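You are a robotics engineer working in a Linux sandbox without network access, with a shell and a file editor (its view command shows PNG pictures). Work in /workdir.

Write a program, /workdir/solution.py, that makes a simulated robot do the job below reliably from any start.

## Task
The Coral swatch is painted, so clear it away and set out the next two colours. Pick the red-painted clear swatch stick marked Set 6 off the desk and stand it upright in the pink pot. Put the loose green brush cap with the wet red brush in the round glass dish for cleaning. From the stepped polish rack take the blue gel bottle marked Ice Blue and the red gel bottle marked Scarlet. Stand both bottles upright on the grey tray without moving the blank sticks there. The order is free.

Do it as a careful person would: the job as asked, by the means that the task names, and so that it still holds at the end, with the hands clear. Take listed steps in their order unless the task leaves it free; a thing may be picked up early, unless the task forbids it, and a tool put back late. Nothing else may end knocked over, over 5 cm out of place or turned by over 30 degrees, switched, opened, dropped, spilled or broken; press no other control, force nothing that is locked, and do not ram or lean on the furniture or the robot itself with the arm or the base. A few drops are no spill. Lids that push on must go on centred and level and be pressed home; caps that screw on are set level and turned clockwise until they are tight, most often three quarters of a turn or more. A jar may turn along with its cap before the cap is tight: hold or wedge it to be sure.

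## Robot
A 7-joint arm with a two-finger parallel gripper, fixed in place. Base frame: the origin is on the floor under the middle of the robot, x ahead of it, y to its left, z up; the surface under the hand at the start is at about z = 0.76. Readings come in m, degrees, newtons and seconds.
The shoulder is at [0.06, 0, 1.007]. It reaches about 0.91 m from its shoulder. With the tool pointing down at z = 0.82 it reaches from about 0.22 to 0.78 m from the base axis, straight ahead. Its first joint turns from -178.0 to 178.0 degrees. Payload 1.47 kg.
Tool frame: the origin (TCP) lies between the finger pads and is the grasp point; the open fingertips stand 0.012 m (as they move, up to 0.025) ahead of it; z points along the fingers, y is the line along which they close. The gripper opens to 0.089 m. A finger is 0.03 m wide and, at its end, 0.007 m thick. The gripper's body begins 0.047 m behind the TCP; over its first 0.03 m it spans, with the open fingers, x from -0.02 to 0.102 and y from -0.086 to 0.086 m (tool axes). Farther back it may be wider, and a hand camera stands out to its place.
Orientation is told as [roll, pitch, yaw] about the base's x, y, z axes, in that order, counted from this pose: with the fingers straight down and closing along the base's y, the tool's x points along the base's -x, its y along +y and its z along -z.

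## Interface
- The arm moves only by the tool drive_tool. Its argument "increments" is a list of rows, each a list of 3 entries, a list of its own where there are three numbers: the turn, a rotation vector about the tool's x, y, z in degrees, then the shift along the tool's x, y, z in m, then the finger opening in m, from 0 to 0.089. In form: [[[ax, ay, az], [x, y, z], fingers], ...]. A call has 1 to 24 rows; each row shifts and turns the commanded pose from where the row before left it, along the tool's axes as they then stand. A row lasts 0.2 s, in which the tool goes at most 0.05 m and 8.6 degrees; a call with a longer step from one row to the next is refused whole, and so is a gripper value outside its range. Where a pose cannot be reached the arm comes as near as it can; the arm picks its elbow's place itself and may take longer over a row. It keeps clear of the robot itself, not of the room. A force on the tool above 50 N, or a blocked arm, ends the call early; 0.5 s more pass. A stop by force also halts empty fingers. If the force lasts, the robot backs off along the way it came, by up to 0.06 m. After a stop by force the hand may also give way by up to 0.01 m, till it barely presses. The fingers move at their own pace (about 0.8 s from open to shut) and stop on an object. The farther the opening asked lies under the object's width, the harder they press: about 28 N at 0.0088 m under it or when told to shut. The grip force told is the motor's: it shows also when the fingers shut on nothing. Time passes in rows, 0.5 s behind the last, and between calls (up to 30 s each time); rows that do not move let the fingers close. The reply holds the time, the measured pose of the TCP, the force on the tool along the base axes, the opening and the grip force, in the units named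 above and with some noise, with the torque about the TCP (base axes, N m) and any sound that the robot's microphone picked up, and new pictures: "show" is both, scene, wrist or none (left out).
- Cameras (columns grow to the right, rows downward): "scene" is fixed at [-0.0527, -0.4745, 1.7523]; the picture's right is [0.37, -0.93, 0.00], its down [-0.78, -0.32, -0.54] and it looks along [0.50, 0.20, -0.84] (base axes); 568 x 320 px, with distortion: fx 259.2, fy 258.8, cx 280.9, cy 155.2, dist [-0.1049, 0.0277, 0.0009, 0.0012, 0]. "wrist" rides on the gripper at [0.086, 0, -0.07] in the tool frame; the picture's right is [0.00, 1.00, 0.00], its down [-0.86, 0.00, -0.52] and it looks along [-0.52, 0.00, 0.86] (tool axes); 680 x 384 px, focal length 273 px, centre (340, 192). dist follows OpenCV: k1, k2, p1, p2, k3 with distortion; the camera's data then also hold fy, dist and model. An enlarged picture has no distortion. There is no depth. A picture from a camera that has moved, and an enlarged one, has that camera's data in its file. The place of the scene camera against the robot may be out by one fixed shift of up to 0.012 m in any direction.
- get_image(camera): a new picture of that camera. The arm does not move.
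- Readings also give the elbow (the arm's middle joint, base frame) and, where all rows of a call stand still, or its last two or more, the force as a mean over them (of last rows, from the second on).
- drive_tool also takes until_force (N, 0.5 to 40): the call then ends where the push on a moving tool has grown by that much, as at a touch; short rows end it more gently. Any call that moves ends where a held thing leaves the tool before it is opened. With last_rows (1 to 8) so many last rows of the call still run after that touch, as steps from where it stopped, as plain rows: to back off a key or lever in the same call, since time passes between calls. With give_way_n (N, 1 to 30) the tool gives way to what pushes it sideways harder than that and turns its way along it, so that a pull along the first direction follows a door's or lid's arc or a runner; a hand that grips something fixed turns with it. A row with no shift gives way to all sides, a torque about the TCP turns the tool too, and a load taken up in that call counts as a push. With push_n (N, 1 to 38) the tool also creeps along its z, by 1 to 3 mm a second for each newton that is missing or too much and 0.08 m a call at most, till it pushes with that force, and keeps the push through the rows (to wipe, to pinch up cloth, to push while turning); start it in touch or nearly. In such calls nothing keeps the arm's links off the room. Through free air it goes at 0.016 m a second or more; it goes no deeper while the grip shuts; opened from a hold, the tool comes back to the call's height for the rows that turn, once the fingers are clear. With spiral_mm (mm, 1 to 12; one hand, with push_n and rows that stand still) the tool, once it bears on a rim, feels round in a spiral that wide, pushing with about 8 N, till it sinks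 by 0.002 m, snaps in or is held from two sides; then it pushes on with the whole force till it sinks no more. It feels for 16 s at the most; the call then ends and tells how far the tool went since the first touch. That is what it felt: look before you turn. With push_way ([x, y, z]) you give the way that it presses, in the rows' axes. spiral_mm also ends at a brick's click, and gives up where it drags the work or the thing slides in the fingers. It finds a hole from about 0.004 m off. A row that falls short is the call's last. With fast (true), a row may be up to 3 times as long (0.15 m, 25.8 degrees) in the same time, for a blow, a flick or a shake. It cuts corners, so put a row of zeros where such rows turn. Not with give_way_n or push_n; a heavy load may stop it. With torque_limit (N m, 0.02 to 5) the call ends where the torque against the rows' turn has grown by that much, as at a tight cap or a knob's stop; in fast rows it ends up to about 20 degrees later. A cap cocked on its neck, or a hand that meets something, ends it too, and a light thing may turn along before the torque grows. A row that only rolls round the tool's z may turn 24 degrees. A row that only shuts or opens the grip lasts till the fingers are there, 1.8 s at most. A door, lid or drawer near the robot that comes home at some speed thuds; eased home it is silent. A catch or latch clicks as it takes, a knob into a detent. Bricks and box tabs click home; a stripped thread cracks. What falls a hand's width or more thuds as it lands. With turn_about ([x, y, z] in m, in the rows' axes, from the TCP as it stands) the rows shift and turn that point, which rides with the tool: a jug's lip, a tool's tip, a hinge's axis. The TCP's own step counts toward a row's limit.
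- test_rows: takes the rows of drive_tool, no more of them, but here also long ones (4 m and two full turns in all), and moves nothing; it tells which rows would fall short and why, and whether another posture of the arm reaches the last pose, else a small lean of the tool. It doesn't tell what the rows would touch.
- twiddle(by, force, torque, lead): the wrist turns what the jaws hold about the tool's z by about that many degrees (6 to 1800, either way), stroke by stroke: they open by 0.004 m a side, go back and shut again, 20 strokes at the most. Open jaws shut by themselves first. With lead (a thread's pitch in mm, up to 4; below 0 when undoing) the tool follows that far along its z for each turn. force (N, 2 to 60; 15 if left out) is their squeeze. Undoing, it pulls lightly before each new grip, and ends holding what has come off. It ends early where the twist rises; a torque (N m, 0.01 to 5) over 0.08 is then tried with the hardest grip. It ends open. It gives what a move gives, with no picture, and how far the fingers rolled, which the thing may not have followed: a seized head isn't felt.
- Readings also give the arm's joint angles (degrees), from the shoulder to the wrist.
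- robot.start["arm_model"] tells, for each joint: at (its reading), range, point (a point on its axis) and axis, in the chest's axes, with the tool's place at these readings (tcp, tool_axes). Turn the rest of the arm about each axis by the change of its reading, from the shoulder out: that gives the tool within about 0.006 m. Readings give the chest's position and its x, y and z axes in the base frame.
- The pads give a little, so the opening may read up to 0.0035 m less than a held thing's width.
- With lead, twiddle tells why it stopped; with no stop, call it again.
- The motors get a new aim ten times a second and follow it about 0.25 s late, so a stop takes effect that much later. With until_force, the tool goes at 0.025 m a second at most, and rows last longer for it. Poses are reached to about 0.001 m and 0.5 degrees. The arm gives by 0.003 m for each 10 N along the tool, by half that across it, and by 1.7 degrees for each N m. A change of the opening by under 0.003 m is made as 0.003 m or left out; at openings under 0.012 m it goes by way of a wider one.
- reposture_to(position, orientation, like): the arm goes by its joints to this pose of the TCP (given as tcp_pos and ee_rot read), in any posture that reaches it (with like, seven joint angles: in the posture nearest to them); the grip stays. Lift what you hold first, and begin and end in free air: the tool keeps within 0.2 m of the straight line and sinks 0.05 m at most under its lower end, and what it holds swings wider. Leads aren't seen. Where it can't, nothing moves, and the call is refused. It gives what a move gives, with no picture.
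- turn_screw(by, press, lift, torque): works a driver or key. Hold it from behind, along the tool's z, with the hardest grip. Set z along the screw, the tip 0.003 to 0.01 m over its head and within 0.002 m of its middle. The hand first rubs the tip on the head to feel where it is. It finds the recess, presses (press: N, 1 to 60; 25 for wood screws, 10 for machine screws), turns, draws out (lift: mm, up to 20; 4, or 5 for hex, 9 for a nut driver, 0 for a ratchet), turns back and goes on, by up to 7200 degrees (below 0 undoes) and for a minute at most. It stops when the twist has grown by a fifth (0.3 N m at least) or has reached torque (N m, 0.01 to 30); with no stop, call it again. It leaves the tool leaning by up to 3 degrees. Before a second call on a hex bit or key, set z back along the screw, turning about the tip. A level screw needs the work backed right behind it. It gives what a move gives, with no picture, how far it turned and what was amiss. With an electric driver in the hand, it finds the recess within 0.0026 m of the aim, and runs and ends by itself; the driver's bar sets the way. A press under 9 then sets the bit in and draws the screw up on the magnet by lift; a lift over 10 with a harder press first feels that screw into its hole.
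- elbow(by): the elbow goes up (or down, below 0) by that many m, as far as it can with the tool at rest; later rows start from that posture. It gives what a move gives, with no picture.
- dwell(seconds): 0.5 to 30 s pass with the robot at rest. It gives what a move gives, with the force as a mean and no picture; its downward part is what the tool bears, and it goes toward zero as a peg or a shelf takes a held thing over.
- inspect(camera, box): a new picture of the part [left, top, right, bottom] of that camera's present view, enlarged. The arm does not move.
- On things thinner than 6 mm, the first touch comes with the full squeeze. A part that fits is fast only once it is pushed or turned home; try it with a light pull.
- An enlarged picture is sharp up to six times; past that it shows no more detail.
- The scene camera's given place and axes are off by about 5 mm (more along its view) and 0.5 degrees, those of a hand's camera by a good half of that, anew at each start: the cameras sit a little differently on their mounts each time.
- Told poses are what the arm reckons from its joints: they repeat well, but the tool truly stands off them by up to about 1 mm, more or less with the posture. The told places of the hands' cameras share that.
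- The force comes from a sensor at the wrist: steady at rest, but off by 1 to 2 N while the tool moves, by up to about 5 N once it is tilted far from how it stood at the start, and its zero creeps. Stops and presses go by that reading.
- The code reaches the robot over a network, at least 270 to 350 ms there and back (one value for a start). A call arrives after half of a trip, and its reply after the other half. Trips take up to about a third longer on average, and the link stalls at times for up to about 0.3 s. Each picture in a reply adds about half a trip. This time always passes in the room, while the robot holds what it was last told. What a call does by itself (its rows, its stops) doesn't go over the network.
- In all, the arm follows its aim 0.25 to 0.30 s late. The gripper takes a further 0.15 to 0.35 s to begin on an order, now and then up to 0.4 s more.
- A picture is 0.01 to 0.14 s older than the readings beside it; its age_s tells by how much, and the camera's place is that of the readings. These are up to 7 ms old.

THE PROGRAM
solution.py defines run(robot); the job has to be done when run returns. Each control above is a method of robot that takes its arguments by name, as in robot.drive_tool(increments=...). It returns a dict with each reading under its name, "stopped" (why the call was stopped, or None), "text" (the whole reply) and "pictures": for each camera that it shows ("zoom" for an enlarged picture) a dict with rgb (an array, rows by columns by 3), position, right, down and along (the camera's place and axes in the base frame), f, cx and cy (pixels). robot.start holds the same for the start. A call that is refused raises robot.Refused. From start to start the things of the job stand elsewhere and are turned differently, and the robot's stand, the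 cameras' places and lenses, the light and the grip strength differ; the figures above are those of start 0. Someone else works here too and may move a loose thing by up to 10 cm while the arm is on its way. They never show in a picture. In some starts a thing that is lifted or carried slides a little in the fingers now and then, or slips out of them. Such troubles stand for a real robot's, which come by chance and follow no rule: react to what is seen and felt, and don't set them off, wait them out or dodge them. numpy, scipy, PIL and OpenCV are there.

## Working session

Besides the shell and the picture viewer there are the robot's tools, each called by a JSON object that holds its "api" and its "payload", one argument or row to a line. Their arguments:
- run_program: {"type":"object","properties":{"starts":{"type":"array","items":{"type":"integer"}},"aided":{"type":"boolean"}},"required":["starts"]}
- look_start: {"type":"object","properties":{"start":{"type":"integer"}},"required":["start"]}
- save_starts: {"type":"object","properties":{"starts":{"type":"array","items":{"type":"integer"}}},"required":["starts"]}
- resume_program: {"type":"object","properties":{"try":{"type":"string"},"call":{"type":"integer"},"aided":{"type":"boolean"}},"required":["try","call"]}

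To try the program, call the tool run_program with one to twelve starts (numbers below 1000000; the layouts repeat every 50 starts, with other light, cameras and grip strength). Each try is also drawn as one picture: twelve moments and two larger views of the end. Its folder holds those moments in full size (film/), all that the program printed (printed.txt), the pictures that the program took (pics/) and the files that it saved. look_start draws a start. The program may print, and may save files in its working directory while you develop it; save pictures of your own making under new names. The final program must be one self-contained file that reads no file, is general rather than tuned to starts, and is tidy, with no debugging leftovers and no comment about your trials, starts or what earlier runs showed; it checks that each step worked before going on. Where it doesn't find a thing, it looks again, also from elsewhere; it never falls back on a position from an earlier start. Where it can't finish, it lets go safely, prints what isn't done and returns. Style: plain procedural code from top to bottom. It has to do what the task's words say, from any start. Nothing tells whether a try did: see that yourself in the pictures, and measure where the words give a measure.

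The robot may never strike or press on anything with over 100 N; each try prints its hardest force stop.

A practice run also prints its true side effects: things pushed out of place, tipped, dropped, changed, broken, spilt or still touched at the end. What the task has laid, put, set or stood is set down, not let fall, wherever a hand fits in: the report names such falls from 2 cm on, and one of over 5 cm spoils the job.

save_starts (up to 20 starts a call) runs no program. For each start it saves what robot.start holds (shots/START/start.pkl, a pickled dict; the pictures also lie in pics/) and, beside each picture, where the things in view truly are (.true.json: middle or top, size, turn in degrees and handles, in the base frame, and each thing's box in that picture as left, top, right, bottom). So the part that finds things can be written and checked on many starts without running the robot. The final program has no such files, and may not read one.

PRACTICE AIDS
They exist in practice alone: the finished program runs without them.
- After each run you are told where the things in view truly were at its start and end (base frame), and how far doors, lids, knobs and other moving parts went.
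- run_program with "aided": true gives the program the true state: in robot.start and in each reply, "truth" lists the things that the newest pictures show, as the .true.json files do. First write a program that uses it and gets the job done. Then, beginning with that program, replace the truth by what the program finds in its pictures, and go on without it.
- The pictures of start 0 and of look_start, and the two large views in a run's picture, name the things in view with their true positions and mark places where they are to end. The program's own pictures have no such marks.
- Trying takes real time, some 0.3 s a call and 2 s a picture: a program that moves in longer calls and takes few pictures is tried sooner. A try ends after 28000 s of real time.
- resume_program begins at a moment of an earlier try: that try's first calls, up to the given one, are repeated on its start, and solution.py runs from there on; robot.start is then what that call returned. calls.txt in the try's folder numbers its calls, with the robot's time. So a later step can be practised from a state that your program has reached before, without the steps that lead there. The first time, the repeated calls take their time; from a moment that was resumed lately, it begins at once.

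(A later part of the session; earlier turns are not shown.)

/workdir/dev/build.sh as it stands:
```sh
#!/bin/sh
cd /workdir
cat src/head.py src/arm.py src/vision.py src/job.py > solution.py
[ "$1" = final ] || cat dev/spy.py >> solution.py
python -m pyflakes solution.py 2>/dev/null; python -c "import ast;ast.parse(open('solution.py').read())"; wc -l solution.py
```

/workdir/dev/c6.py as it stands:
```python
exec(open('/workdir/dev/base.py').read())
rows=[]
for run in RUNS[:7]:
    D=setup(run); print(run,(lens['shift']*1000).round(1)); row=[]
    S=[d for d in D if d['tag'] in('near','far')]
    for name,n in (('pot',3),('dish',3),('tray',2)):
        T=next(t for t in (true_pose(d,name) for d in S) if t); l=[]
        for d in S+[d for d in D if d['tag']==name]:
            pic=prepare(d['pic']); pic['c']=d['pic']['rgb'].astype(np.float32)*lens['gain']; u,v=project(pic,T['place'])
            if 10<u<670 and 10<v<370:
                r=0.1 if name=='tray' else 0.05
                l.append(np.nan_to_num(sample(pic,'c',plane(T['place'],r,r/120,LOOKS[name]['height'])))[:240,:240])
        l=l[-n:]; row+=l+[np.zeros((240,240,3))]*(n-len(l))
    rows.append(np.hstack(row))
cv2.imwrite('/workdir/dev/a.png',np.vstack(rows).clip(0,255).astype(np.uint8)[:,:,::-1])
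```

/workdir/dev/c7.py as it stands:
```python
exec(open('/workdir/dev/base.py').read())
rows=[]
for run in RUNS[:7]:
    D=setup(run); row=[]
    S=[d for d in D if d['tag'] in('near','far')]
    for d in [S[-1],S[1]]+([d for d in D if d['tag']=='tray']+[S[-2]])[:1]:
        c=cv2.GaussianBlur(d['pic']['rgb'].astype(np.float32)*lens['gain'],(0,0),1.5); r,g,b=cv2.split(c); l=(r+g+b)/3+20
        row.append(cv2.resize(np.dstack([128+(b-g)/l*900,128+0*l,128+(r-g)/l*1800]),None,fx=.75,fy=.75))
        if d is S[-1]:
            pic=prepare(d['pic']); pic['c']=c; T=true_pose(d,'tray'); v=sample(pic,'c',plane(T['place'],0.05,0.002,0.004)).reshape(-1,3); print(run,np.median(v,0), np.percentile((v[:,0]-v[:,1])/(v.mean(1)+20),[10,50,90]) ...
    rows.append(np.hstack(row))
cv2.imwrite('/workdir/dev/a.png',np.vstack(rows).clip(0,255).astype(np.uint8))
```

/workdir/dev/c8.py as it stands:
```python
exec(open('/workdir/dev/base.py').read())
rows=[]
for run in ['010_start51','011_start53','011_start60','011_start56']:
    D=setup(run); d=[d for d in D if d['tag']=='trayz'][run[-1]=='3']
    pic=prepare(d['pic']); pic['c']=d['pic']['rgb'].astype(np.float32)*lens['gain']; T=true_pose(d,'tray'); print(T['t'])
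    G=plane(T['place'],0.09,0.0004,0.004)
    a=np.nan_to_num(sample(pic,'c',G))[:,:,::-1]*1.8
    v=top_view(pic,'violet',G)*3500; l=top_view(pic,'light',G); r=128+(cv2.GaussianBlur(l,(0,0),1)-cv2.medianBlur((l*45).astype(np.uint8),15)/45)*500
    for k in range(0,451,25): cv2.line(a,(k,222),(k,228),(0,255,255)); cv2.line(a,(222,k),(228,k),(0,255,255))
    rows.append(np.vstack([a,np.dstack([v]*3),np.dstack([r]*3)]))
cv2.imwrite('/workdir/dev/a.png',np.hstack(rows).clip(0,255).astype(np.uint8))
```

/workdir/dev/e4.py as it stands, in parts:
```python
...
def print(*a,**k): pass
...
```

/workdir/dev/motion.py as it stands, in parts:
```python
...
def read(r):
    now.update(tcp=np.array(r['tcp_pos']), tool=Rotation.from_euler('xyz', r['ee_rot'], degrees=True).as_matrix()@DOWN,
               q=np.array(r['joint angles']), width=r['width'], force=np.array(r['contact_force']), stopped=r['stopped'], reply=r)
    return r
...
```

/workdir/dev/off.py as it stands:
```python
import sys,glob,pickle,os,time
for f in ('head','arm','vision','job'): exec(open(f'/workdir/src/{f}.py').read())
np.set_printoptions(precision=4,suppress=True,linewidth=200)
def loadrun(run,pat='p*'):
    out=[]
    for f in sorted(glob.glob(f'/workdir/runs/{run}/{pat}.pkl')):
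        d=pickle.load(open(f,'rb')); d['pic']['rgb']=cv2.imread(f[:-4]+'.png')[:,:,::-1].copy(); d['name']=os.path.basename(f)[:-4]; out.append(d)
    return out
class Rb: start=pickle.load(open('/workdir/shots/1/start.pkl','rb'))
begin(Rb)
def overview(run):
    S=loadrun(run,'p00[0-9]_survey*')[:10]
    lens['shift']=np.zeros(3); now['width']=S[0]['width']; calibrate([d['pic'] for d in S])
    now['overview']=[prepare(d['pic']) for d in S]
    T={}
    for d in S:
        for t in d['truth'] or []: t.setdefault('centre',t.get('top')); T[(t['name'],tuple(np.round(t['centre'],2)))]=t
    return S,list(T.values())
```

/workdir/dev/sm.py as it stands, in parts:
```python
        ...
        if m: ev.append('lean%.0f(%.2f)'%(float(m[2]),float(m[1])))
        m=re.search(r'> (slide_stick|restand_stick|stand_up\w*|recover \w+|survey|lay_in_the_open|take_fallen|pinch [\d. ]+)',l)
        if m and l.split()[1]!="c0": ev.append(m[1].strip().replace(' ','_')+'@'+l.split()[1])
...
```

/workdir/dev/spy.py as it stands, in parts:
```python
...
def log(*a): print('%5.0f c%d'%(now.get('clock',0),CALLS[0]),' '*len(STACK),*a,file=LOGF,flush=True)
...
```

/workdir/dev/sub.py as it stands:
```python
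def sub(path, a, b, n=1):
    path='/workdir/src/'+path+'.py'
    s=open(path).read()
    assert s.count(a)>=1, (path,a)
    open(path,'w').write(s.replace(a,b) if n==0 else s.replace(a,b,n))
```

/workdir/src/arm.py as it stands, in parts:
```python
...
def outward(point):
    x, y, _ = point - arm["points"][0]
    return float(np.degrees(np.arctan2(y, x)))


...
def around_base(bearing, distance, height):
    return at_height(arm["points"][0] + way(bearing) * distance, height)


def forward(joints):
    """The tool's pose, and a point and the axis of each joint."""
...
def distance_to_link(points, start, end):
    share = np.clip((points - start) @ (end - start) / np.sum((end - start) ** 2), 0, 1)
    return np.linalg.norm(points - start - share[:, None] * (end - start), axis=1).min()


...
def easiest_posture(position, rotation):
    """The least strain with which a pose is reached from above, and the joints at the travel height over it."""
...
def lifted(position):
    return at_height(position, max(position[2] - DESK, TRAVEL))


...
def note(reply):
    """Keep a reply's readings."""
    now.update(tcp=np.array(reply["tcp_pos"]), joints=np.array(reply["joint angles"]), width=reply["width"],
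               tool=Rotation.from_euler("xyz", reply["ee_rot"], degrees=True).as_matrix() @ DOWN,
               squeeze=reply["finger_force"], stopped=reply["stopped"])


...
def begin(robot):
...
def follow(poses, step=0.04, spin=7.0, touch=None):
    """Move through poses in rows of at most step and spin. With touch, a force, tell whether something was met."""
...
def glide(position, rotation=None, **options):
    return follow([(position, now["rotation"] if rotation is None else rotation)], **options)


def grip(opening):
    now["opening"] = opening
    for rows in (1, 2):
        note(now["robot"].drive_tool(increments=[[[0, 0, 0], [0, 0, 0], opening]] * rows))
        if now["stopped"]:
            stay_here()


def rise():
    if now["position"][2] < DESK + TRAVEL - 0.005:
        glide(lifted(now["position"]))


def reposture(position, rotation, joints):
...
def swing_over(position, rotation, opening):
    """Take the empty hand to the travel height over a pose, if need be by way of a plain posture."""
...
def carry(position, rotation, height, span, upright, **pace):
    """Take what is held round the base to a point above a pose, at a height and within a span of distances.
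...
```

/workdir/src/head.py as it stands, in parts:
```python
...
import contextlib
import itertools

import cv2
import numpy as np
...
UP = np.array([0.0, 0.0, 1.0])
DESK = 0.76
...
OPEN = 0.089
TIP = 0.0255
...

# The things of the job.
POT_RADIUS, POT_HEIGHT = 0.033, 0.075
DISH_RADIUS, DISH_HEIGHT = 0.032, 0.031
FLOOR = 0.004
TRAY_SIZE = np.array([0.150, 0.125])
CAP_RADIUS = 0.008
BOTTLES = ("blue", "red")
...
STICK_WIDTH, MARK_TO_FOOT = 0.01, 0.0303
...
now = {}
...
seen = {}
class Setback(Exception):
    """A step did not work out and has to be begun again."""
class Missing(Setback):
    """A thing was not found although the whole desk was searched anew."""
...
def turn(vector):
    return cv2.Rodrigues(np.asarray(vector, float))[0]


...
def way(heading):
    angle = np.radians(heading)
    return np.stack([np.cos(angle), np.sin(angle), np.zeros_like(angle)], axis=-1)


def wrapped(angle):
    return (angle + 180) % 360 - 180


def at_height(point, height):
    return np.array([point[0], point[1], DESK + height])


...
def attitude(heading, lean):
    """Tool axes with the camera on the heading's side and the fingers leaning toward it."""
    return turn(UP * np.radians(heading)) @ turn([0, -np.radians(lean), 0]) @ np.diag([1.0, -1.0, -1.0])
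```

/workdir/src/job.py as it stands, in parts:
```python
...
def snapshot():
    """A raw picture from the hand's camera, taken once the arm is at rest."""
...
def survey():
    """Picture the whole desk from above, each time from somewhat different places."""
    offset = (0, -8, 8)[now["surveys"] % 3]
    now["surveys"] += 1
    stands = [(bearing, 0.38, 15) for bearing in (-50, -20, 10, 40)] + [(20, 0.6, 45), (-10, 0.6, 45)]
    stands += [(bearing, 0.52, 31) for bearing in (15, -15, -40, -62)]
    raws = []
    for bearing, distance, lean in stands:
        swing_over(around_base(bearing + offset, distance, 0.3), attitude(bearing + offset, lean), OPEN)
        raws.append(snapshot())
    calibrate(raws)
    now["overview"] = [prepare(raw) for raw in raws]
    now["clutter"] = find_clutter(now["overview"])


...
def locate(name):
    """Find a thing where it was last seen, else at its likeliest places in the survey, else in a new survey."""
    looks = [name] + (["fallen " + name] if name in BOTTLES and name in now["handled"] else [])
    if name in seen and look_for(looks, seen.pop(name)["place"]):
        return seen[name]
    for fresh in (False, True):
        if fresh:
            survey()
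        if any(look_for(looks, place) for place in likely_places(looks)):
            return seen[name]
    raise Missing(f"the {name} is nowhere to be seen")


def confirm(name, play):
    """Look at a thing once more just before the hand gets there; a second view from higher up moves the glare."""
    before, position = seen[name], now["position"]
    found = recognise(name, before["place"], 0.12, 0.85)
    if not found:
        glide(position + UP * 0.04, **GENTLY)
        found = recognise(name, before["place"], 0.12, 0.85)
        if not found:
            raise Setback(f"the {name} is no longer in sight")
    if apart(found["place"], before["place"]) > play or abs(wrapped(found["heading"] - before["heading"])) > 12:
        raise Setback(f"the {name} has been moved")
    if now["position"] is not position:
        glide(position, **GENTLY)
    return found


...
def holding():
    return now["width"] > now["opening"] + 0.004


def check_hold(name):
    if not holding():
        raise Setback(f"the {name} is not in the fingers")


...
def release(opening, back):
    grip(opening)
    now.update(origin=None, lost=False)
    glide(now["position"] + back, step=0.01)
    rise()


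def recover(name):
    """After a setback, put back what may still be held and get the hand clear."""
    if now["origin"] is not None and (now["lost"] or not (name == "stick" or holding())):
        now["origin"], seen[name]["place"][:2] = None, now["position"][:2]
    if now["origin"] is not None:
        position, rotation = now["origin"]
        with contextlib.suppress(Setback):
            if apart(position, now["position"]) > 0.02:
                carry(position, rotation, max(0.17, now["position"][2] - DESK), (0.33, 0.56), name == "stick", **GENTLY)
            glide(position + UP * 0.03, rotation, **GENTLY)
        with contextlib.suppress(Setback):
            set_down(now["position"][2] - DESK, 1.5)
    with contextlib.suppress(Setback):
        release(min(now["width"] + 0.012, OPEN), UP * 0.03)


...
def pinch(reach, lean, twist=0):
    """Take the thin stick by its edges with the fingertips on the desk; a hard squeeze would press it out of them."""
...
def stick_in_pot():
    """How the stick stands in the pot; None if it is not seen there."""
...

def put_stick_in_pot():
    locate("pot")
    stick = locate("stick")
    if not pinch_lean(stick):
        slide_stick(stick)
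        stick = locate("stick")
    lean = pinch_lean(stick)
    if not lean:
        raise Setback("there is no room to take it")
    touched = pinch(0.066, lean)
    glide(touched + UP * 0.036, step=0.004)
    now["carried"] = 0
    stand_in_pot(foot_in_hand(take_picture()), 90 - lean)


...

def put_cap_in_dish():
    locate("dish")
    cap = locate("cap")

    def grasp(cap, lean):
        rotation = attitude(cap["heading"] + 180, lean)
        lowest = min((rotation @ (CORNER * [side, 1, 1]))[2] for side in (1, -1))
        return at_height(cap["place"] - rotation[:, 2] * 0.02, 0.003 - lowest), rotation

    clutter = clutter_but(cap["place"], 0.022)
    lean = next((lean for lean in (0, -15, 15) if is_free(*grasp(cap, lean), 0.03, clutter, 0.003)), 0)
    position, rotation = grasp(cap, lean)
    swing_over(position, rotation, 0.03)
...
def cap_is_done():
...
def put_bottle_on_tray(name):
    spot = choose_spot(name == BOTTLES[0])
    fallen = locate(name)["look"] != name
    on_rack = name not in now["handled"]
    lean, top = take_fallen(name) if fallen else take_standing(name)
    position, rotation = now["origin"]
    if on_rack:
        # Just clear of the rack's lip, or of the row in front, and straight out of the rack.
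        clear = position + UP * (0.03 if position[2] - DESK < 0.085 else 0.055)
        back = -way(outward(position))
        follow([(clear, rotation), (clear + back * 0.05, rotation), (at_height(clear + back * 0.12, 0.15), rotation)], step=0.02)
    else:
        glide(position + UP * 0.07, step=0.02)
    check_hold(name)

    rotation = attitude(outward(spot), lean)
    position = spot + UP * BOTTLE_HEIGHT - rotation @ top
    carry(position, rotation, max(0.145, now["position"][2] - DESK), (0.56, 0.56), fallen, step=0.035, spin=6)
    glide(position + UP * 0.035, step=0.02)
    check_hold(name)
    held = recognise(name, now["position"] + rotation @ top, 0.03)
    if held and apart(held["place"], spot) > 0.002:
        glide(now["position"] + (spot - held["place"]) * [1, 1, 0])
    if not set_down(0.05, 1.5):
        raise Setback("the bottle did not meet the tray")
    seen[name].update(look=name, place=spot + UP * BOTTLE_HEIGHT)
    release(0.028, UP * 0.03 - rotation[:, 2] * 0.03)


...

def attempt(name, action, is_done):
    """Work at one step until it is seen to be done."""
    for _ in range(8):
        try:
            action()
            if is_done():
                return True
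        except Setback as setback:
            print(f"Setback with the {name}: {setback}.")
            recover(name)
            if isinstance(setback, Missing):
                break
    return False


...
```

```bash
cd /workdir && cat dev/sub.py
python - <<'E'
import sys; sys.path.insert(0,'dev')
from sub import sub
sub('head','''MAST_BEARING, ELBOW_ROOM = 118, 0.157
TRAVEL = 0.22
GENTLY = dict(step=0.008, spin=2.0)
''','''TRAVEL = 0.22
GENTLY = dict(step=0.008, spin=2.0)

# The mast on the robot's stand, and how far the elbow may go toward it.
MAST = np.array([-0.11, 0.17, 0.0])
MAST_BEARING, ELBOW_ROOM = 118, 0.157
''')
sub('arm','''    share = np.clip((points - start) @ (end - start) / np.sum((end - start) ** 2), 0, 1)
    return np.linalg.norm(points - start - share[:, None] * (end - start), axis=1).min()
''','''    share = np.clip((points - start) @ (end - start) / (np.sum((end - start) ** 2) + 1e-9), 0, 1)
    return np.linalg.norm(points - start - share[:, None] * (end - start), axis=1).min()


def mast_gap(points):
    flat = points[[0, 2, 3, 4]] * [1, 1, 0]
    return min(distance_to_link(MAST[None], start, end) for start, end in zip(flat, flat[1:]))


def passes_mast(start, end):
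    """Whether the arm keeps its distance from the mast on the way from one posture to another."""
    gaps = [mast_gap(forward(joints)[2]) for joints in np.linspace(start, end, 21)]
    return min(gaps) > min(0.095, gaps[0], gaps[-1]) - 0.003
''')
sub('arm','''            + 1000 * max(0, 0.22 - gap) + 600 * max(0, DESK + 0.2 - points[5][2]))''',
'''            + 1000 * max(0, 0.22 - gap) + 1500 * max(0, 0.1 - mast_gap(points)) + 600 * max(0, DESK + 0.2 - points[5][2]))''')
sub('arm','''def reposture(position, rotation, joints):
    angles =''','''def reposture(joints):
    """Swing the arm into a posture; False if the robot refuses."""
    position, rotation, _, _ = forward(joints)
    angles =''')
sub('arm','''    rise()
    if not reposture(lifted(position), rotation, joints):
        bearing = (outward(position) + outward(now["position"])) / 2
        plain = around_base(bearing, 0.42, 0.3), attitude(bearing, 0)
        if not (reposture(*plain, easiest_posture(*plain)[1]) and reposture(lifted(position), rotation, joints)):
            raise Setback("the arm found no way")
''','''    rise()
    if not (passes_mast(now["joints"], joints) and reposture(joints)):
        bearings = (outward(position) + outward(now["position"])) / 2, outward(now["position"]), outward(position), 0
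        for distance, bearing in itertools.product((0.48, 0.6), bearings):
            plain = easiest_posture(around_base(bearing, distance, 0.28), attitude(bearing, 0))[1]
            if (passes_mast(now["joints"], plain) and passes_mast(plain, joints)
                    and reposture(plain) and reposture(joints)):
                break
        else:
            raise Setback("the arm found no way")
''')
sub('arm','''def heading_and_lean(rotation):''','''def raise_elbow():
    note(now["robot"].elbow(by=0.3))


def heading_and_lean(rotation):''')
sub('arm','''    first[2] = wrapped(first[2] + now["joints"][6]) - now["joints"][6]
    last[2] = wrapped(last[2])
    stops = [(around_base(bearing, distance, height), attitude(bearing + twist, lean))
             for bearing, distance, twist, lean in np.linspace(first, last, 5)[1:]]
    follow(stops + [(at_height(position, height), rotation)], **pace)
''','''    first[2] = wrapped(first[2] + now["joints"][6]) - now["joints"][6]
    last[2] = wrapped(last[2])
    stops = [(around_base(bearing, distance, height), attitude(bearing + twist, lean))
             for bearing, distance, twist, lean in np.linspace(first, last, 5)[1:]]
    for stage in (stops[:2], stops[2:], [(at_height(position, height), rotation)]):
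        if abs(now["joints"][1] * np.sin(np.radians(now["joints"][2]))) > 10:
            raise_elbow()
        follow(stage, **pace)
''')
sub('job','''carry(position, rotation, max(0.17, now["position"][2] - DESK), (0.33, 0.56), name == "stick", **GENTLY)''',
 '''carry(position, rotation, max(0.17, now["position"][2] - DESK), (0.46, 0.56), name == "stick", **GENTLY)''')
sub('job','''carry(above, rotation, above[2] - DESK, (0.33, 0.6), now["carried"] == 0, **GENTLY)
        now["carried"] += 1
''','''if again:
            glide(above, rotation, **GENTLY)
        else:
            carry(above, rotation, above[2] - DESK, (0.46, 0.6), True, **GENTLY)
''')
sub('job','''    for _ in range(3):
        pot = seen["pot"]["place"]
        away''','''    for again in range(4):
        pot = seen["pot"]["place"]
        away''')
sub('job','''    now["carried"] = 0
''','')
sub('job','''carry(lookout, rotation, 0.14, (0.3, 0.62)''','''carry(lookout, rotation, 0.14, (0.42, 0.62)''')
sub('job','''(0.38, 0.56), False, step=0.03, spin=6)''','''(0.44, 0.56), False, step=0.03, spin=6)''')
sub('job','''stands = [(bearing, 0.38, 15) for bearing in (-50, -20, 10, 40)] + [(20, 0.6, 45), (-10, 0.6, 45)]''',
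'''stands = [(-50, 0.4, 10), (-20, 0.38, 15), (10, 0.38, 15), (40, 0.38, 15), (20, 0.6, 45), (-10, 0.6, 45)]''')
E
cat > /tmp/t.py <<'E'
exec(open('/workdir/dev/off.py').read())
for b,d,l in [(-50,.38,15),(-50,.4,10),(-58,.4,10),(-42,.4,10),(-20,.38,15),(-28,.38,15),(-62,.52,31)]:
    s,q=easiest_posture(around_base(b,d,.3),attitude(b,l)); print(b,d,l,round(s),q.round(),round(mast_gap(forward(q)[2]),3))
q=np.array(Rb.start['joint angles']); print(q,mast_gap(forward(q)[2]))
print(np.abs(forward(q)[0]-Rb.start['tcp_pos']))
E
python /tmp/t.py
```

```text
def sub(path, a, b, n=1):
    path='/workdir/src/'+path+'.py'
    s=open(path).read()
    assert s.count(a)>=1, (path,a)
    open(path,'w').write(s.replace(a,b) if n==0 else s.replace(a,b,n))
-50 0.38 15 4 [-62. -32.  10. 135.   7.  62.  -6.] 0.103
-50 0.4 10 0 [-50. -24.  -0. 127.  -0.  66.  -0.] 0.124
-58 0.4 10 0 [-58. -24.  -0. 127.  -0.  66.  -0.] 0.129
-42 0.4 10 0 [-42. -24.  -0. 127.  -0.  66.  -0.] 0.124
-20 0.38 15 0 [-20. -32.  -0. 135.  -0.  61.  -0.] 0.12
-28 0.38 15 0 [-28. -32.  -0. 135.  -0.  61.  -0.] 0.104
-62 0.52 31 0 [-62. -13.  -0. 128.   0.  34.  -0.] 0.177
[-67.9 -17.7  -0.2 111.7   0.   86.  111.9] 0.1621919111022122
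[0.     0.0002 0.0002]
```

```bash
cd /workdir && ls dev; grep -ln -i "regrip\|nail" dev/*.py; grep -h -o "lean[0-9]*(" <(python dev/sm.py '02[6-9]*' '03[2-4]*') | tr -d '\n'
```

```text
a.png
a1.py
a2.py
ahead.py
b.png
base.py
build.sh
c1.py
c2.py
c3.py
c4.py
c5.py
c6.py
c7.py
c8.py
cl.py
cl2.py
d1.py
devlog.py
e1.py
e2.py
e3.py
e4.py
e5.py
e6.py
e7.py
ev1.py
ev2.py
ev3.py
ev4.py
ev5.py
ev6.py
ev7.py
ev8.py
harness.py
k1.py
kin.py
lg.sh
lib0.py
lib1.py
m_scene.png
m_wrist.png
mont.py
motion.py
off.py
r1.py
sheet.py
sm.py
solution_027.py
spy.py
src_028
sub.py
t1.py
t2.py
t3.py
tab.py
true_shift.pkl
vis0.py
x1.py
x2.py
x3.py
x4.py
x5.py
x6.py
x7.py
dev/c5.py
dev/e5.py
dev/e6.py
lean14(lean10(lean11(lean12(lean9(lean11(lean11(lean14(lean13(lean11(lean10(lean11(lean11(lean12(lean9(lean10(lean13(
```

```bash
cd /workdir && grep -n -i -B3 -A22 "regrip" dev/c5.py | cut -c1-220 | head -70
```

```text
(no output)
```

```bash
cd /workdir && cut -c1-220 dev/c5.py | head -50; grep -n "nail" dev/c6.py dev/c7.py dev/c8.py | head
```

```text
exec(open('/workdir/dev/harness.py').read()); exec(open('/workdir/dev/motion.py').read()); exec(open('/workdir/dev/vis0.py').read())
TS=pickle.load(open('/workdir/dev/true_shift.pkl','rb'))
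run='009_start10'; lens['shift']=TS[run][:3]
for d in load(run):
    if d['tag']=='stickz':
        t=truth(d,'swatch stick',np.array([0.3,-0.25,0.76])); pic=prepare(d['pic'],d['tool'])
        # reading direction: u from nail to foot
        u,v=np.meshgrid(np.arange(45,15,-0.125)-0.0625+0.3,np.arange(-5,5,0.125)+0.0625-0.1)
        P=at_height(t['c'],DESK+0.001)+((u[...,None]-50)*way(t['yaw'])+v[...,None]*way(t['yaw']+90))/1000
        c=sample(pic,pic['colour'],P); ink=c[...,0]+c[...,2]-2*c[...,1]; ink/=np.percentile(ink,95)
        s=cv2.resize(ink,(30,10),interpolation=cv2.INTER_AREA)
        for r in s: print('"'+''.join(' .+#'[int(np.clip(x*3.3+0.25,0,3))] for x in r)+'",')
        break
tiles=[]
for run in RUNS:
    lens['shift']=TS[run][:3]; row=[]
    for d in load(run):
        pic=prepare(d['pic'],d['tool'])
        if d['tag'] in('bluefarz','redfarz','bluehoverz','redhoverz') and len(row)<6:
            t=truth(d,'gel polish bottle',np.array([0.84,0.179,0.785] if 'blue' in d['tag'] else [0.908,0.138,0.817]))
            row.append(np.nan_to_num(sample(pic,pic['colour'],plane(t['c'],0.01,0.0001,t['c'][2]+0.044)))[:200,:200])
        if d['tag'] in('capz','caphoverz') and len(row)<6:
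            t=truth(d,'brush cap',np.array([0.56,-0.34,0.77])); u,v=np.meshgrid(np.arange(-40,40,0.2),np.arange(20,-20,-0.2))
            P=at_height(t['c'],DESK+0.0075)+(u[...,None]*way(t['yaw']+90)+v[...,None]*way(t['yaw']+180))/1000
            row.append(np.nan_to_num(sample(pic,pic['colour'],P)))
    if len(row)==6: tiles.append(np.hstack(row))
im=np.vstack(tiles).astype(np.uint8)[:,:,::-1].copy()
for y in range(0,im.shape[0],200):
    for x in range(0,1600,50): cv2.line(im,(x,y+95),(x,y+105),(0,255,255))
cv2.imwrite('/workdir/dev/a.png',im)
```

```bash
cd /workdir && python - <<'E'
import sys; sys.path.insert(0,'dev')
from sub import sub
sub('job','''        swing_over(around_base(bearing + offset, distance, 0.3), attitude(bearing + offset, lean), OPEN)
        raws.append(snapshot())
''','''        with contextlib.suppress(Setback):
            swing_over(around_base(bearing + offset, distance, 0.3), attitude(bearing + offset, lean), OPEN)
        raws.append(snapshot())
''')
sub('job','''        if fresh:
            survey()''','''        if fresh or not now["surveys"]:
            survey()''')
sub('job','''def put_stick_in_pot():
    locate("pot")
    stick = locate("stick")
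''','''def straighten_stick(stick):
    """Take a stick that leans in the pot by its nail, just over the rim, and set its foot close to the wall."""
    toward, foot = way(stick["heading"]), stick["foot"]
    position = at_height(foot + stick["up"] * (POT_HEIGHT + 0.008 - FLOOR) / stick["up"][2], POT_HEIGHT + 0.002 + TIP)
    righting = turn(np.cross(toward, UP) * np.radians(stick["lean"] - 5))
    goal = at_height(seen["pot"]["place"], FLOOR + 0.004) + toward * 0.0165 + righting @ (position - foot)
    rotation = min((attitude(stick["heading"] + twist, 0) for twist in (180, 0)),
                   key=lambda option: easiest_posture(goal, righting @ option)[0])
    swing_over(position, rotation, 0.024)
    glide(position + UP * 0.025, rotation)
    if glide(position, step=0.003, touch=2):
        raise Setback("the fingers met something")
    grip(STICK_WIDTH - 0.002)
    follow([(position + UP * 0.006, rotation), (goal, righting @ rotation)], **GENTLY)
    glide(goal - UP * 0.009, step=0.001, touch=0.8)
    release(0.018, UP * 0.04)


def put_stick_in_pot():
    locate("pot")
    leaning = "stick" in now["handled"] and stick_in_pot()
    if leaning:
        return straighten_stick(leaning)
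    if "dish" not in seen:
        with contextlib.suppress(Missing):
            locate("dish")
    stick = locate("stick")
''')
sub('job','''    touched = pinch(0.066, lean)
''','''    touched = pinch(0.066, lean)
    now["handled"].add("stick")
''')
sub('job','''def put_cap_in_dish():
    locate("dish")
''','''def put_cap_in_dish():
    if "cap" in now["handled"] and cap_is_done():
        return
    locate("dish")
''')
sub('job','max(0.145, now["position"][2] - DESK), (0.56, 0.56)','max(0.165, now["position"][2] - DESK), (0.56, 0.56)')
s=open('src/job.py').read()
i=s.index('def attempt(name')
s=s[:i]+'''def attempt(name, action, is_done, placed):
    """Work at one step until it is seen to be done. If the thing has been placed already, look first."""
    for _ in range(8):
        try:
            if not placed:
                action()
            placed = True
            if is_done():
                return True
            placed = False
        except (Setback, now["robot"].Refused) as setback:
            print(f"Setback with the {NAMES[name]}: {setback}.")
            recover(name)
            if isinstance(setback, Missing):
                break
    return False


def run(robot):
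    begin(robot)
    steps = {"stick": (put_stick_in_pot, stick_is_done), "cap": (put_cap_in_dish, cap_is_done)}
    steps.update({name: (partial(put_bottle_on_tray, name), partial(bottle_is_done, name)) for name in BOTTLES})
    done = {name: attempt(name, *steps[name], False) for name in steps}

    # What was done earlier has to hold still, and what failed gets another go.
    for name in steps:
        done[name] = attempt(name, *steps[name], done[name])
    with contextlib.suppress(Setback):
        rise()
    for name in steps:
        print(f"{'Done' if done[name] else 'NOT DONE'}: {NAMES[name]} {GOALS[name]}.")
'''
open('src/job.py','w').write(s)
sub('job','''raise Missing(f"the {name} is nowhere to be seen")''','''raise Missing(f"the {NAMES[name]} is nowhere to be seen")''')
sub('job','''raise Setback(f"the {name} is no longer in sight")''','''raise Setback(f"the {NAMES[name]} is no longer in sight")''',0)
sub('job','''raise Setback(f"the {name} has been moved")''','''raise Setback(f"the {NAMES[name]} has been moved")''',0)
sub('job','''def check_hold(name):
    if not holding():
        raise Setback(f"the {name} is not in the fingers")''','''def check_hold():
    if not holding():
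        raise Setback("it is not in the fingers")''')
s=open('src/job.py').read()
import re
s=re.sub(r'check_hold\((name|"cap")\)','check_hold()',s); open('src/job.py','w').write(s)
sub('head','''import itertools
''','''import itertools
from functools import partial
''')
sub('head','''# The things of the job.
''','''# The things of the job.
NAMES = dict(stick="swatch stick", pot="pink pot", cap="brush cap", dish="glass dish", tray="grey tray",
             blue="Ice Blue bottle", red="Scarlet bottle")
GOALS = dict(stick="upright in the pink pot", cap="in the glass dish", blue="on the tray", red="on the tray")
''')
E
sed -i 's/restand_stick/straighten_stick/' dev/spy.py dev/sm.py; dev/build.sh
```

```text
1309 solution.py
```

{"api": "run_program", "payload": {
  "starts": [61],
  "aided": true
}}

```text
start 61: the program ran to its end; ended at 421 s after 262 calls; force stops 0; side effects: none; picture: runs/036_start61/film.png
truly, at the start (base frame, m): swatch stick middle [0.365, -0.074, 0.762], turned -108.0 degrees; brush pot middle [0.376, 0.278, 0.798], turned -87.0 degrees; gel polish bottle middle [0.84, 0.179, 0.785], turned -121.0 degrees; swatch tray top [0.58, -0.595, 0.763], turned -90.0 degrees; gel polish bottle middle [0.908, 0.138, 0.817], turned -106.0 degrees; brush cap middle [0.566, -0.336, 0.768], turned 16.0 degrees; glass dish middle [0.398, -0.619, 0.775], turned -54.0 degrees; marker pen middle [0.501, -0.061, 0.766], turned 17.0 degrees; emery board middle [0.5, 0.18, 0.762], turned -82.0 degrees; gel polish box lid middle [0.614, -0.058, 0.779], turned to -0.0 degrees (shut 0.0, open 150.0); marker cap middle [0.517, -0.112, 0.766], turned 17.0 degrees; gel polish box middle [0.616, -0.057, 0.769], turned -72.0 degrees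; mixing cup middle [0.679, -0.039, 0.768], turned -90.0 degrees; jar lid middle [0.72, 0.15, 0.781], turned -90.0 degrees; nail buffer middle [0.708, -0.052, 0.779], turned -87.0 degrees; nail buffer middle [0.704, -0.051, 0.766], turned -86.0 degrees
truly, at the end (base frame, m): brush pot middle [0.376, 0.278, 0.798], turned -87.0 degrees; gel polish bottle middle [0.529, -0.636, 0.783], turned 172.0 degrees; swatch tray top [0.58, -0.595, 0.763], turned -90.0 degrees; gel polish bottle middle [0.528, -0.555, 0.783], turned -167.0 degrees; brush cap middle [0.398, -0.623, 0.782], turned -1.0 degrees; glass dish middle [0.398, -0.62, 0.775], turned -54.0 degrees; brush cap middle [0.528, -0.555, 0.797], turned -167.0 degrees; brush cap middle [0.529, -0.636, 0.797], turned 172.0 degrees; swatch stick middle [0.555, -0.597, 0.765], turned 86.0 degrees; swatch stick middle [0.582, -0.595, 0.765], turned 91.0 degrees; swatch tray middle [0.58, -0.595, 0.764], turned -90.0 degrees; swatch stick middle [0.609, -0.597, 0.765], turned 88.0 degrees; swatch stick middle [0.636, -0.595, 0.765], turned 93.0 degrees; brush cap middle [0.646, -0.421, 0.794], turned -89.0 degrees; brush cap middle [0.673, -0.42, 0.794], turned 3.0 degrees; cleanser pump middle [0.799, -0.58, 0.888], slid to -0.0 (shut 0.0, open 0.012)
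truly, parts that move: gel polish box lid turns from 0 (shut) to 150 (open) degrees: -0 at the start, -0 to -0 on the way, -0 at the end; nail tip case lid turns from 0 (shut) to 115 (open) degrees: -0 at the start, -0 to -0 on the way, -0 at the end; ten second key slides from 0 (shut) to 2 (open) mm: -0 at the start, -0 to -0 on the way, -0 at the end; thirty second key slides from 0 (shut) to 2 (open) mm: -0 at the start, -0 to -0 on the way, -0 at the end; sixty second key slides from 0 (shut) to 2 (open) mm: -0 at the start, -0 to -0 on the way, -0 at the end; low heat key slides from 0 (shut) to 2 (open) mm: -0 at the start, -0 to -0 on the way, -0 at the end; cleanser pump slides from 0 (shut) to 12 (open) mm: -0 at the start, -0 to -0 on the way, -0 at the end; sanding bit turns from 0 (shut) to 360 (open) degrees: 0 at the start, 0 to 0 on the way, 0 at the end
Done: swatch stick upright in the pink pot.
Done: brush cap in the glass dish.
Done: Ice Blue bottle on the tray.
Done: Scarlet bottle on the tray.
t 421.1 pics 75 cpu 41
```

```bash
cd /workdir && cat > dev/mast.py <<'E'
exec(open('/workdir/dev/off.py').read())
import re
for f in sorted(sum((glob.glob(f'/workdir/runs/{g}/log.txt') for g in sys.argv[1:]),[])):
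    prev=None; out=[]; el=0
    for l in open(f):
        m=re.search(r'(c\d+) +\. (\w+) (\d+) \[[^\]]*\] q \[([^\]]*)\]',l)
        if not m: continue
        q=np.array(m[4].split(),float); el+=m[2]=='elbow'
        if prev is not None:
            d=min(mast_gap(forward(p)[2]) for p in np.linspace(prev,q,20 if np.abs(q-prev).max()>10 else 2)[1:])
            out.append((round(d*1000),m[1],m[2][0]))
        prev=q
    print(f.split('/')[-2],'elbow calls',el,'mast',sorted(out)[:3])
E
python dev/mast.py '036*'; python dev/sm.py '036*'
```

```text
036_start61 elbow calls 8 mast [(106, 'c83', 'r'), (108, 'c4', 'r'), (119, 'c5', 'd')]
036_start61 po0.56 di0.79 st0.73 ca0.77 tr0.79 bl0.73! re0.65 | pinch_0.066_52@c46 foot26,0,76 foot26,1,76 lean11(0.87) lean11(0.89)
     inhand ['-16. -0. 21. t54', '-19. -0. 22. t0', '-23. 0. 24. t0'] down ['0.825', '0.8302']
```

{"api": "run_program", "payload": {
  "starts": [65,64,52,10,113],
  "aided": true
}}

```text
start 65: the program ran to its end; ended at 947 s after 590 calls; force stops 0; side effects: none; picture: runs/037_start65/film.png
truly, at the start (base frame, m): swatch stick middle [0.328, -0.374, 0.762], turned 165.0 degrees; brush pot middle [0.425, 0.072, 0.798], turned -124.0 degrees; gel polish bottle middle [0.84, 0.179, 0.785], turned -121.0 degrees; swatch tray top [0.58, -0.595, 0.763], turned -90.0 degrees; brush cap middle [0.566, -0.336, 0.768], turned 16.0 degrees; glass dish middle [0.249, -0.272, 0.775], turned -96.0 degrees; gel polish bottle middle [0.587, -0.264, 0.78], turned 54.0 degrees
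truly, at the end (base frame, m): brush pot middle [0.425, 0.072, 0.798], turned -124.0 degrees; gel polish bottle middle [0.53, -0.635, 0.783], turned 175.0 degrees; swatch tray top [0.58, -0.595, 0.763], turned -90.0 degrees; gel polish bottle middle [0.529, -0.556, 0.783], turned -165.0 degrees; brush cap middle [0.247, -0.276, 0.783], turned -25.0 degrees; glass dish middle [0.249, -0.273, 0.775], turned -96.0 degrees; brush cap middle [0.529, -0.556, 0.797], turned -165.0 degrees; brush cap middle [0.53, -0.635, 0.797], turned 175.0 degrees; swatch stick middle [0.555, -0.597, 0.765], turned 86.0 degrees; swatch stick middle [0.582, -0.595, 0.765], turned 91.0 degrees; swatch tray middle [0.58, -0.595, 0.764], turned -90.0 degrees; swatch stick middle [0.609, -0.597, 0.765], turned 88.0 degrees; swatch stick middle [0.636, -0.595, 0.765], turned 93.0 degrees; brush cap middle [0.646, -0.421, 0.794], turned -89.0 degrees; brush cap middle [0.673, -0.42, 0.794], turned 3.0 degrees; cleanser pump middle [0.799, -0.58, 0.888], slid to -0.0 (shut 0.0, open 0.012)
truly, parts that move: gel polish box lid turns from 0 (shut) to 150 (open) degrees: -0 at the start, -0 to -0 on the way, -0 at the end; nail tip case lid turns from 0 (shut) to 115 (open) degrees: -0 at the start, -0 to -0 on the way, -0 at the end; ten second key slides from 0 (shut) to 2 (open) mm: -0 at the start, -0 to -0 on the way, -0 at the end; thirty second key slides from 0 (shut) to 2 (open) mm: -0 at the start, -0 to -0 on the way, -0 at the end; sixty second key slides from 0 (shut) to 2 (open) mm: -0 at the start, -0 to -0 on the way, -0 at the end; low heat key slides from 0 (shut) to 2 (open) mm: -0 at the start, -0 to -0 on the way, -0 at the end; cleanser pump slides from 0 (shut) to 12 (open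) mm: -0 at the start, -0 to -0 on the way, -0 at the end
Setback with the swatch stick: the stick is not in the fingers as it was taken.
Setback with the Ice Blue bottle: the arm fell short.
Setback with the Ice Blue bottle: stopped in row 4: the held thing left the tool; the commanded pose is now the measured one.
Setback with the Ice Blue bottle: the arm fell short.
Setback with the Ice Blue bottle: the arm fell short.
Setback with the Ice Blue bottle: the arm fell short.
Setback with the Ice Blue bottle: the arm fell short.
Setback with the Ice Blue bottle: the arm fell short.
Setback with the Ice Blue bottle: the arm fell short.
Setback with the Ice Blue bottle: the arm fell short.
Done: swatch stick upright in the pink pot.
Done: brush cap in the glass dish.
Done: Ice Blue bottle on the tray.
Done: Scarlet bottle on the tray.
t 946.8 pics 145 cpu 55

start 64: the program ran to its end; ended at 439 s after 267 calls; force stops 0; side effects: none; picture: runs/037_start64/film.png
truly, at the start (base frame, m): swatch stick middle [0.365, -0.232, 0.762], turned 127.0 degrees; brush pot middle [0.275, 0.242, 0.798], turned -173.0 degrees; gel polish bottle middle [0.84, 0.179, 0.785], turned -121.0 degrees; swatch tray top [0.58, -0.595, 0.763], turned -90.0 degrees; gel polish bottle middle [0.908, 0.138, 0.817], turned -106.0 degrees; brush cap middle [0.566, -0.336, 0.768], turned 16.0 degrees; glass dish middle [0.335, -0.369, 0.775], turned -81.0 degrees; brush cap middle [0.646, -0.421, 0.794], turned -89.0 degrees; marker cap middle [0.517, -0.112, 0.766], turned 17.0 degrees; gel polish bottle middle [0.632, -0.222, 0.78], turned 30.0 degrees; brush cap middle [0.673, -0.42, 0.794], turned 3.0 degrees; base coat bottle middle [0.646, -0.421, 0.78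], turned -89.0 degrees; marker pen middle [0.501, -0.061, 0.766], turned 17.0 degrees; business card middle [0.667, -0.346, 0.76], turned -120.0 degrees
truly, at the end (base frame, m): swatch stick middle [0.258, 0.227, 0.814], turned -144.0 degrees; brush pot middle [0.275, 0.242, 0.798], turned -173.0 degrees; gel polish bottle middle [0.528, -0.636, 0.783], turned 172.0 degrees; swatch tray top [0.58, -0.595, 0.763], turned -90.0 degrees; gel polish bottle middle [0.526, -0.555, 0.783], turned -165.0 degrees; brush cap middle [0.333, -0.373, 0.782], turned -22.0 degrees; glass dish middle [0.335, -0.37, 0.775], turned -81.0 degrees; brush cap middle [0.526, -0.555, 0.797], turned -165.0 degrees; brush cap middle [0.528, -0.636, 0.797], turned 172.0 degrees; swatch stick middle [0.555, -0.597, 0.765], turned 86.0 degrees; swatch stick middle [0.582, -0.595, 0.765], turned 91.0 degrees; swatch tray middle [0.58, -0.595, 0.764], turned -90.0 degrees; swatch stick middle [0.609, -0.597, 0.765], turned 88.0 degrees; swatch stick middle [0.636, -0.595, 0.765], turned 93.0 degrees; brush cap middle [0.646, -0.421, 0.794], turned -89.0 degrees; brush cap middle [0.673, -0.42, 0.794], turned 3.0 degrees
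truly, parts that move: gel polish box lid turns from 0 (shut) to 150 (open) degrees: -0 at the start, -0 to -0 on the way, -0 at the end; nail tip case lid turns from 0 (shut) to 115 (open) degrees: -0 at the start, -0 to -0 on the way, -0 at the end; ten second key slides from 0 (shut) to 2 (open) mm: -0 at the start, -0 to -0 on the way, -0 at the end; thirty second key slides from 0 (shut) to 2 (open) mm: -0 at the start, -0 to -0 on the way, -0 at the end; sixty second key slides from 0 (shut) to 2 (open) mm: -0 at the start, -0 to -0 on the way, -0 at the end; low heat key slides from 0 (shut) to 2 (open) mm: -0 at the start, -0 to -0 on the way, -0 at the end; cleanser pump slides from 0 (shut) to 12 (open) mm: -0 at the start, -0 to -0 on the way, -0 at the end
Done: swatch stick upright in the pink pot.
Done: brush cap in the glass dish.
Done: Ice Blue bottle on the tray.
Done: Scarlet bottle on the tray.
t 438.6 pics 75 cpu 39

start 52: the program ran to its end; ended at 504 s after 313 calls; force stops 0; side effects: none; picture: runs/037_start52/film.png
truly, at the start (base frame, m): swatch stick middle [0.361, -0.22, 0.762], turned -22.0 degrees; brush pot middle [0.35, -0.04, 0.798], turned 111.0 degrees; swatch tray top [0.58, -0.595, 0.763], turned -90.0 degrees; gel polish bottle middle [0.908, 0.138, 0.817], turned -106.0 degrees; brush cap middle [0.566, -0.336, 0.768], turned 16.0 degrees; glass dish middle [0.403, -0.383, 0.775], turned 176.0 degrees; gel polish bottle middle [0.515, -0.191, 0.78], turned -37.0 degrees; marker cap middle [0.517, -0.112, 0.766], turned 17.0 degrees; marker pen middle [0.501, -0.061, 0.766], turned 17.0 degrees; gel polish box lid middle [0.614, -0.058, 0.779], turned to -0.0 degrees (shut 0.0, open 150.0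); gel polish box middle [0.616, -0.057, 0.769], turned -72.0 degrees; ten second key middle [0.751, -0.161, 0.851], slid to -0.0 (shut 0.0, open 0.002)
truly, at the end (base frame, m): gel polish bottle middle [0.528, -0.638, 0.783], turned 172.0 degrees; swatch tray top [0.58, -0.595, 0.763], turned -90.0 degrees; gel polish bottle middle [0.526, -0.554, 0.783], turned -165.0 degrees; brush cap middle [0.407, -0.385, 0.782], turned 78.0 degrees; glass dish middle [0.404, -0.384, 0.775], turned 176.0 degrees; brush cap middle [0.526, -0.554, 0.797], turned -165.0 degrees; brush cap middle [0.528, -0.638, 0.797], turned 172.0 degrees; swatch stick middle [0.555, -0.597, 0.765], turned 86.0 degrees; swatch stick middle [0.582, -0.595, 0.765], turned 91.0 degrees; swatch tray middle [0.58, -0.595, 0.764], turned -90.0 degrees; swatch stick middle [0.609, -0.597, 0.765], turned 88.0 degrees; swatch stick middle [0.636, -0.595, 0.765], turned 93.0 degrees; brush cap middle [0.646, -0.421, 0.794], turned -89.0 degrees; brush cap middle [0.673, -0.419, 0.794], turned 3.0 degrees; cleanser pump middle [0.799, -0.58, 0.888], slid to -0.0 (shut 0.0, open 0.012); base coat bottle middle [0.646, -0.421, 0.78], turned -89.0 degrees
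truly, parts that move: gel polish box lid turns from 0 (shut) to 150 (open) degrees: -0 at the start, -0 to -0 on the way, -0 at the end; ten second key slides from 0 (shut) to 2 (open) mm: -0 at the start, -0 to -0 on the way, -0 at the end; nail tip case lid turns from 0 (shut) to 115 (open) degrees: -0 at the start, -0 to -0 on the way, -0 at the end; thirty second key slides from 0 (shut) to 2 (open) mm: -0 at the start, -0 to -0 on the way, -0 at the end; sixty second key slides from 0 (shut) to 2 (open) mm: -0 at the start, -0 to -0 on the way, -0 at the end; low heat key slides from 0 (shut) to 2 (open) mm: -0 at the start, -0 to -0 on the way, -0 at the end; cleanser pump slides from 0 (shut) to 12 (open) mm: -0 at the start, -0 to -0 on the way, -0 at the end
Setback with the swatch stick: stopped in row 1: the held thing left the tool; the commanded pose is now the measured one.
Done: swatch stick upright in the pink pot.
Done: brush cap in the glass dish.
Done: Ice Blue bottle on the tray.
Done: Scarlet bottle on the tray.
t 504.1 pics 81 cpu 40

start 10: the program ran to its end; ended at 485 s after 306 calls; force stops 0; side effects: none; picture: runs/037_start10/film.png
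truly, at the start (base frame, m): swatch stick middle [0.364, -0.278, 0.762], turned -86.0 degrees; brush pot middle [0.406, 0.204, 0.798], turned 160.0 degrees; gel polish bottle middle [0.84, 0.179, 0.785], turned -121.0 degrees; swatch tray top [0.58, -0.595, 0.763], turned -90.0 degrees; gel polish bottle middle [0.908, 0.138, 0.817], turned -106.0 degrees; brush cap middle [0.566, -0.336, 0.768], turned 16.0 degrees; glass dish middle [0.315, -0.556, 0.775], turned 14.0 degrees; marker cap middle [0.517, -0.112, 0.766], turned 17.0 degrees; marker pen middle [0.501, -0.061, 0.766], turned 17.0 degrees; gel polish bottle middle [0.541, -0.232, 0.78], turned 44.0 degrees; gel polish box lid middle [0.614, -0.058, 0.779], turned to -0.0 degrees (shut 0.0, open 150.0); gel polish box middle [0.616, -0.057, 0.769], turned -72.0 degrees; ten second key middle [0.751, -0.162, 0.851], slid to -0.0 (shut 0.0, open 0.002); thirty second key middle [0.766, -0.18, 0.855], slid to -0.0 (shut 0.0, open 0.002); low heat key middle [0.757, -0.222, 0.851], slid to -0.0 (shut 0.0, open 0.002); mixing cup middle [0.679, -0.039, 0.768], turned -90.0 degrees
truly, at the end (base frame, m): brush pot middle [0.406, 0.204, 0.798], turned 160.0 degrees; gel polish bottle middle [0.529, -0.635, 0.783], turned 172.0 degrees; swatch tray top [0.58, -0.595, 0.763], turned -90.0 degrees; gel polish bottle middle [0.527, -0.554, 0.783], turned -165.0 degrees; glass dish middle [0.315, -0.556, 0.775], turned 14.0 degrees; brush cap middle [0.527, -0.554, 0.797], turned -165.0 degrees; brush cap middle [0.529, -0.635, 0.797], turned 172.0 degrees; swatch stick middle [0.555, -0.597, 0.765], turned 86.0 degrees; swatch stick middle [0.582, -0.595, 0.765], turned 91.0 degrees; swatch tray middle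 [0.58, -0.595, 0.764], turned -90.0 degrees; swatch stick middle [0.609, -0.597, 0.765], turned 88.0 degrees; swatch stick middle [0.636, -0.595, 0.765], turned 93.0 degrees; brush cap middle [0.646, -0.421, 0.794], turned -89.0 degrees; brush cap middle [0.673, -0.42, 0.794], turned 3.0 degrees; cleanser pump middle [0.799, -0.58, 0.888], slid to -0.0 (shut 0.0, open 0.012); base coat bottle middle [0.646, -0.421, 0.78], turned -89.0 degrees
truly, parts that move: gel polish box lid turns from 0 (shut) to 150 (open) degrees: -0 at the start, -0 to -0 on the way, -0 at the end; ten second key slides from 0 (shut) to 2 (open) mm: -0 at the start, -0 to -0 on the way, -0 at the end; thirty second key slides from 0 (shut) to 2 (open) mm: -0 at the start, -0 to -0 on the way, -0 at the end; low heat key slides from 0 (shut) to 2 (open) mm: -0 at the start, -0 to -0 on the way, -0 at the end; nail tip case lid turns from 0 (shut) to 115 (open) degrees: -0 at the start, -0 to -0 on the way, -0 at the end; sixty second key slides from 0 (shut) to 2 (open) mm: -0 at the start, -0 to -0 on the way, -0 at the end; sanding bit turns from 0 (shut) to 360 (open) degrees: 0 at the start, 0 to 0 on the way, 0 at the end; cleanser pump slides from 0 (shut) to 12 (open) mm: -0 at the start, -0 to -0 on the way, -0 at the end
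Done: swatch stick upright in the pink pot.
Done: brush cap in the glass dish.
Done: Ice Blue bottle on the tray.
Done: Scarlet bottle on the tray.
t 484.6 pics 87 cpu 41

start 113: the program ran to its end; ended at 449 s after 275 calls; force stops 0; side effects: none; picture: runs/037_start113/film.png
truly, at the start (base frame, m): swatch stick middle [0.359, -0.307, 0.762], turned -16.0 degrees; brush pot middle [0.308, 0.127, 0.798], turned -106.0 degrees; swatch tray top [0.58, -0.645, 0.763], turned -90.0 degrees; brush cap middle [0.566, -0.386, 0.768], turned 16.0 degrees; glass dish middle [0.256, -0.56, 0.775], turned 35.0 degrees; marker cap middle [0.517, -0.162, 0.766], turned 17.0 degrees; marker pen middle [0.501, -0.111, 0.766], turned 17.0 degrees; gel polish bottle middle [0.596, -0.25, 0.78], turned 34.0 degrees; gel polish box lid middle [0.614, -0.108, 0.779], turned to -0.0 degrees (shut 0.0, open 150.0); gel polish box middle [0.616, -0.107, 0.769], turned -72.0 degrees; ten second key middle [0.751, -0.211, 0.851], slid to -0.0 (shut 0.0, open 0.002); low heat key middle [0.757, -0.271, 0.851], slid to -0.0 (shut 0.0, open 0.002); thirty second key middle [0.766, -0.229, 0.855], slid to -0.0 (shut 0.0, open 0.002); sixty second key middle [0.768, -0.25, 0.855], slid to -0.0 (shut 0.0, open 0.002); mixing cup middle [0.679, -0.088, 0.768], turned -90.0 degrees; nail buffer middle [0.708, -0.102, 0.779], turned -87.0 degrees
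truly, at the end (base frame, m): gel polish bottle middle [0.529, -0.687, 0.783], turned 173.0 degrees; swatch tray top [0.58, -0.645, 0.763], turned -90.0 degrees; gel polish bottle middle [0.527, -0.604, 0.783], turned -164.0 degrees; brush cap middle [0.259, -0.564, 0.782], turned 28.0 degrees; glass dish middle [0.257, -0.561, 0.775], turned 38.0 degrees; brush cap middle [0.527, -0.604, 0.797], turned -164.0 degrees; brush cap middle [0.529, -0.687, 0.797], turned 173.0 degrees; swatch stick middle [0.555, -0.647, 0.765], turned 86.0 degrees; swatch stick middle [0.582, -0.645, 0.765], turned 91.0 degrees; swatch tray middle [0.58, -0.645, 0.764], turned -90.0 degrees; swatch stick middle [0.609, -0.647, 0.765], turned 88.0 degrees; swatch stick middle [0.636, -0.645, 0.765], turned 93.0 degrees; brush cap middle [0.646, -0.471, 0.794], turned -89.0 degrees; brush cap middle [0.673, -0.469, 0.794], turned 3.0 degrees; cleanser pump middle [0.799, -0.63, 0.888], slid to -0.0 (shut 0.0, open 0.012); base coat bottle middle [0.646, -0.471, 0.78], turned -89.0 degrees
truly, parts that move: gel polish box lid turns from 0 (shut) to 150 (open) degrees: -0 at the start, -0 to -0 on the way, -0 at the end; ten second key slides from 0 (shut) to 2 (open) mm: -0 at the start, -0 to -0 on the way, -0 at the end; low heat key slides from 0 (shut) to 2 (open) mm: -0 at the start, -0 to -0 on the way, -0 at the end; thirty second key slides from 0 (shut) to 2 (open) mm: -0 at the start, -0 to -0 on the way, -0 at the end; sixty second key slides from 0 (shut) to 2 (open) mm: -0 at the start, -0 to -0 on the way, -0 at the end; nail tip case lid turns from 0 (shut) to 115 (open) degrees: -0 at the start, -0 to -0 on the way, -0 at the end; cleanser pump slides from 0 (shut) to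 12 (open) mm: -0 at the start, -0 to -0 on the way, -0 at the end
Done: swatch stick upright in the pink pot.
Done: brush cap in the glass dish.
Done: Ice Blue bottle on the tray.
Done: Scarlet bottle on the tray.
t 448.6 pics 80 cpu 40
```

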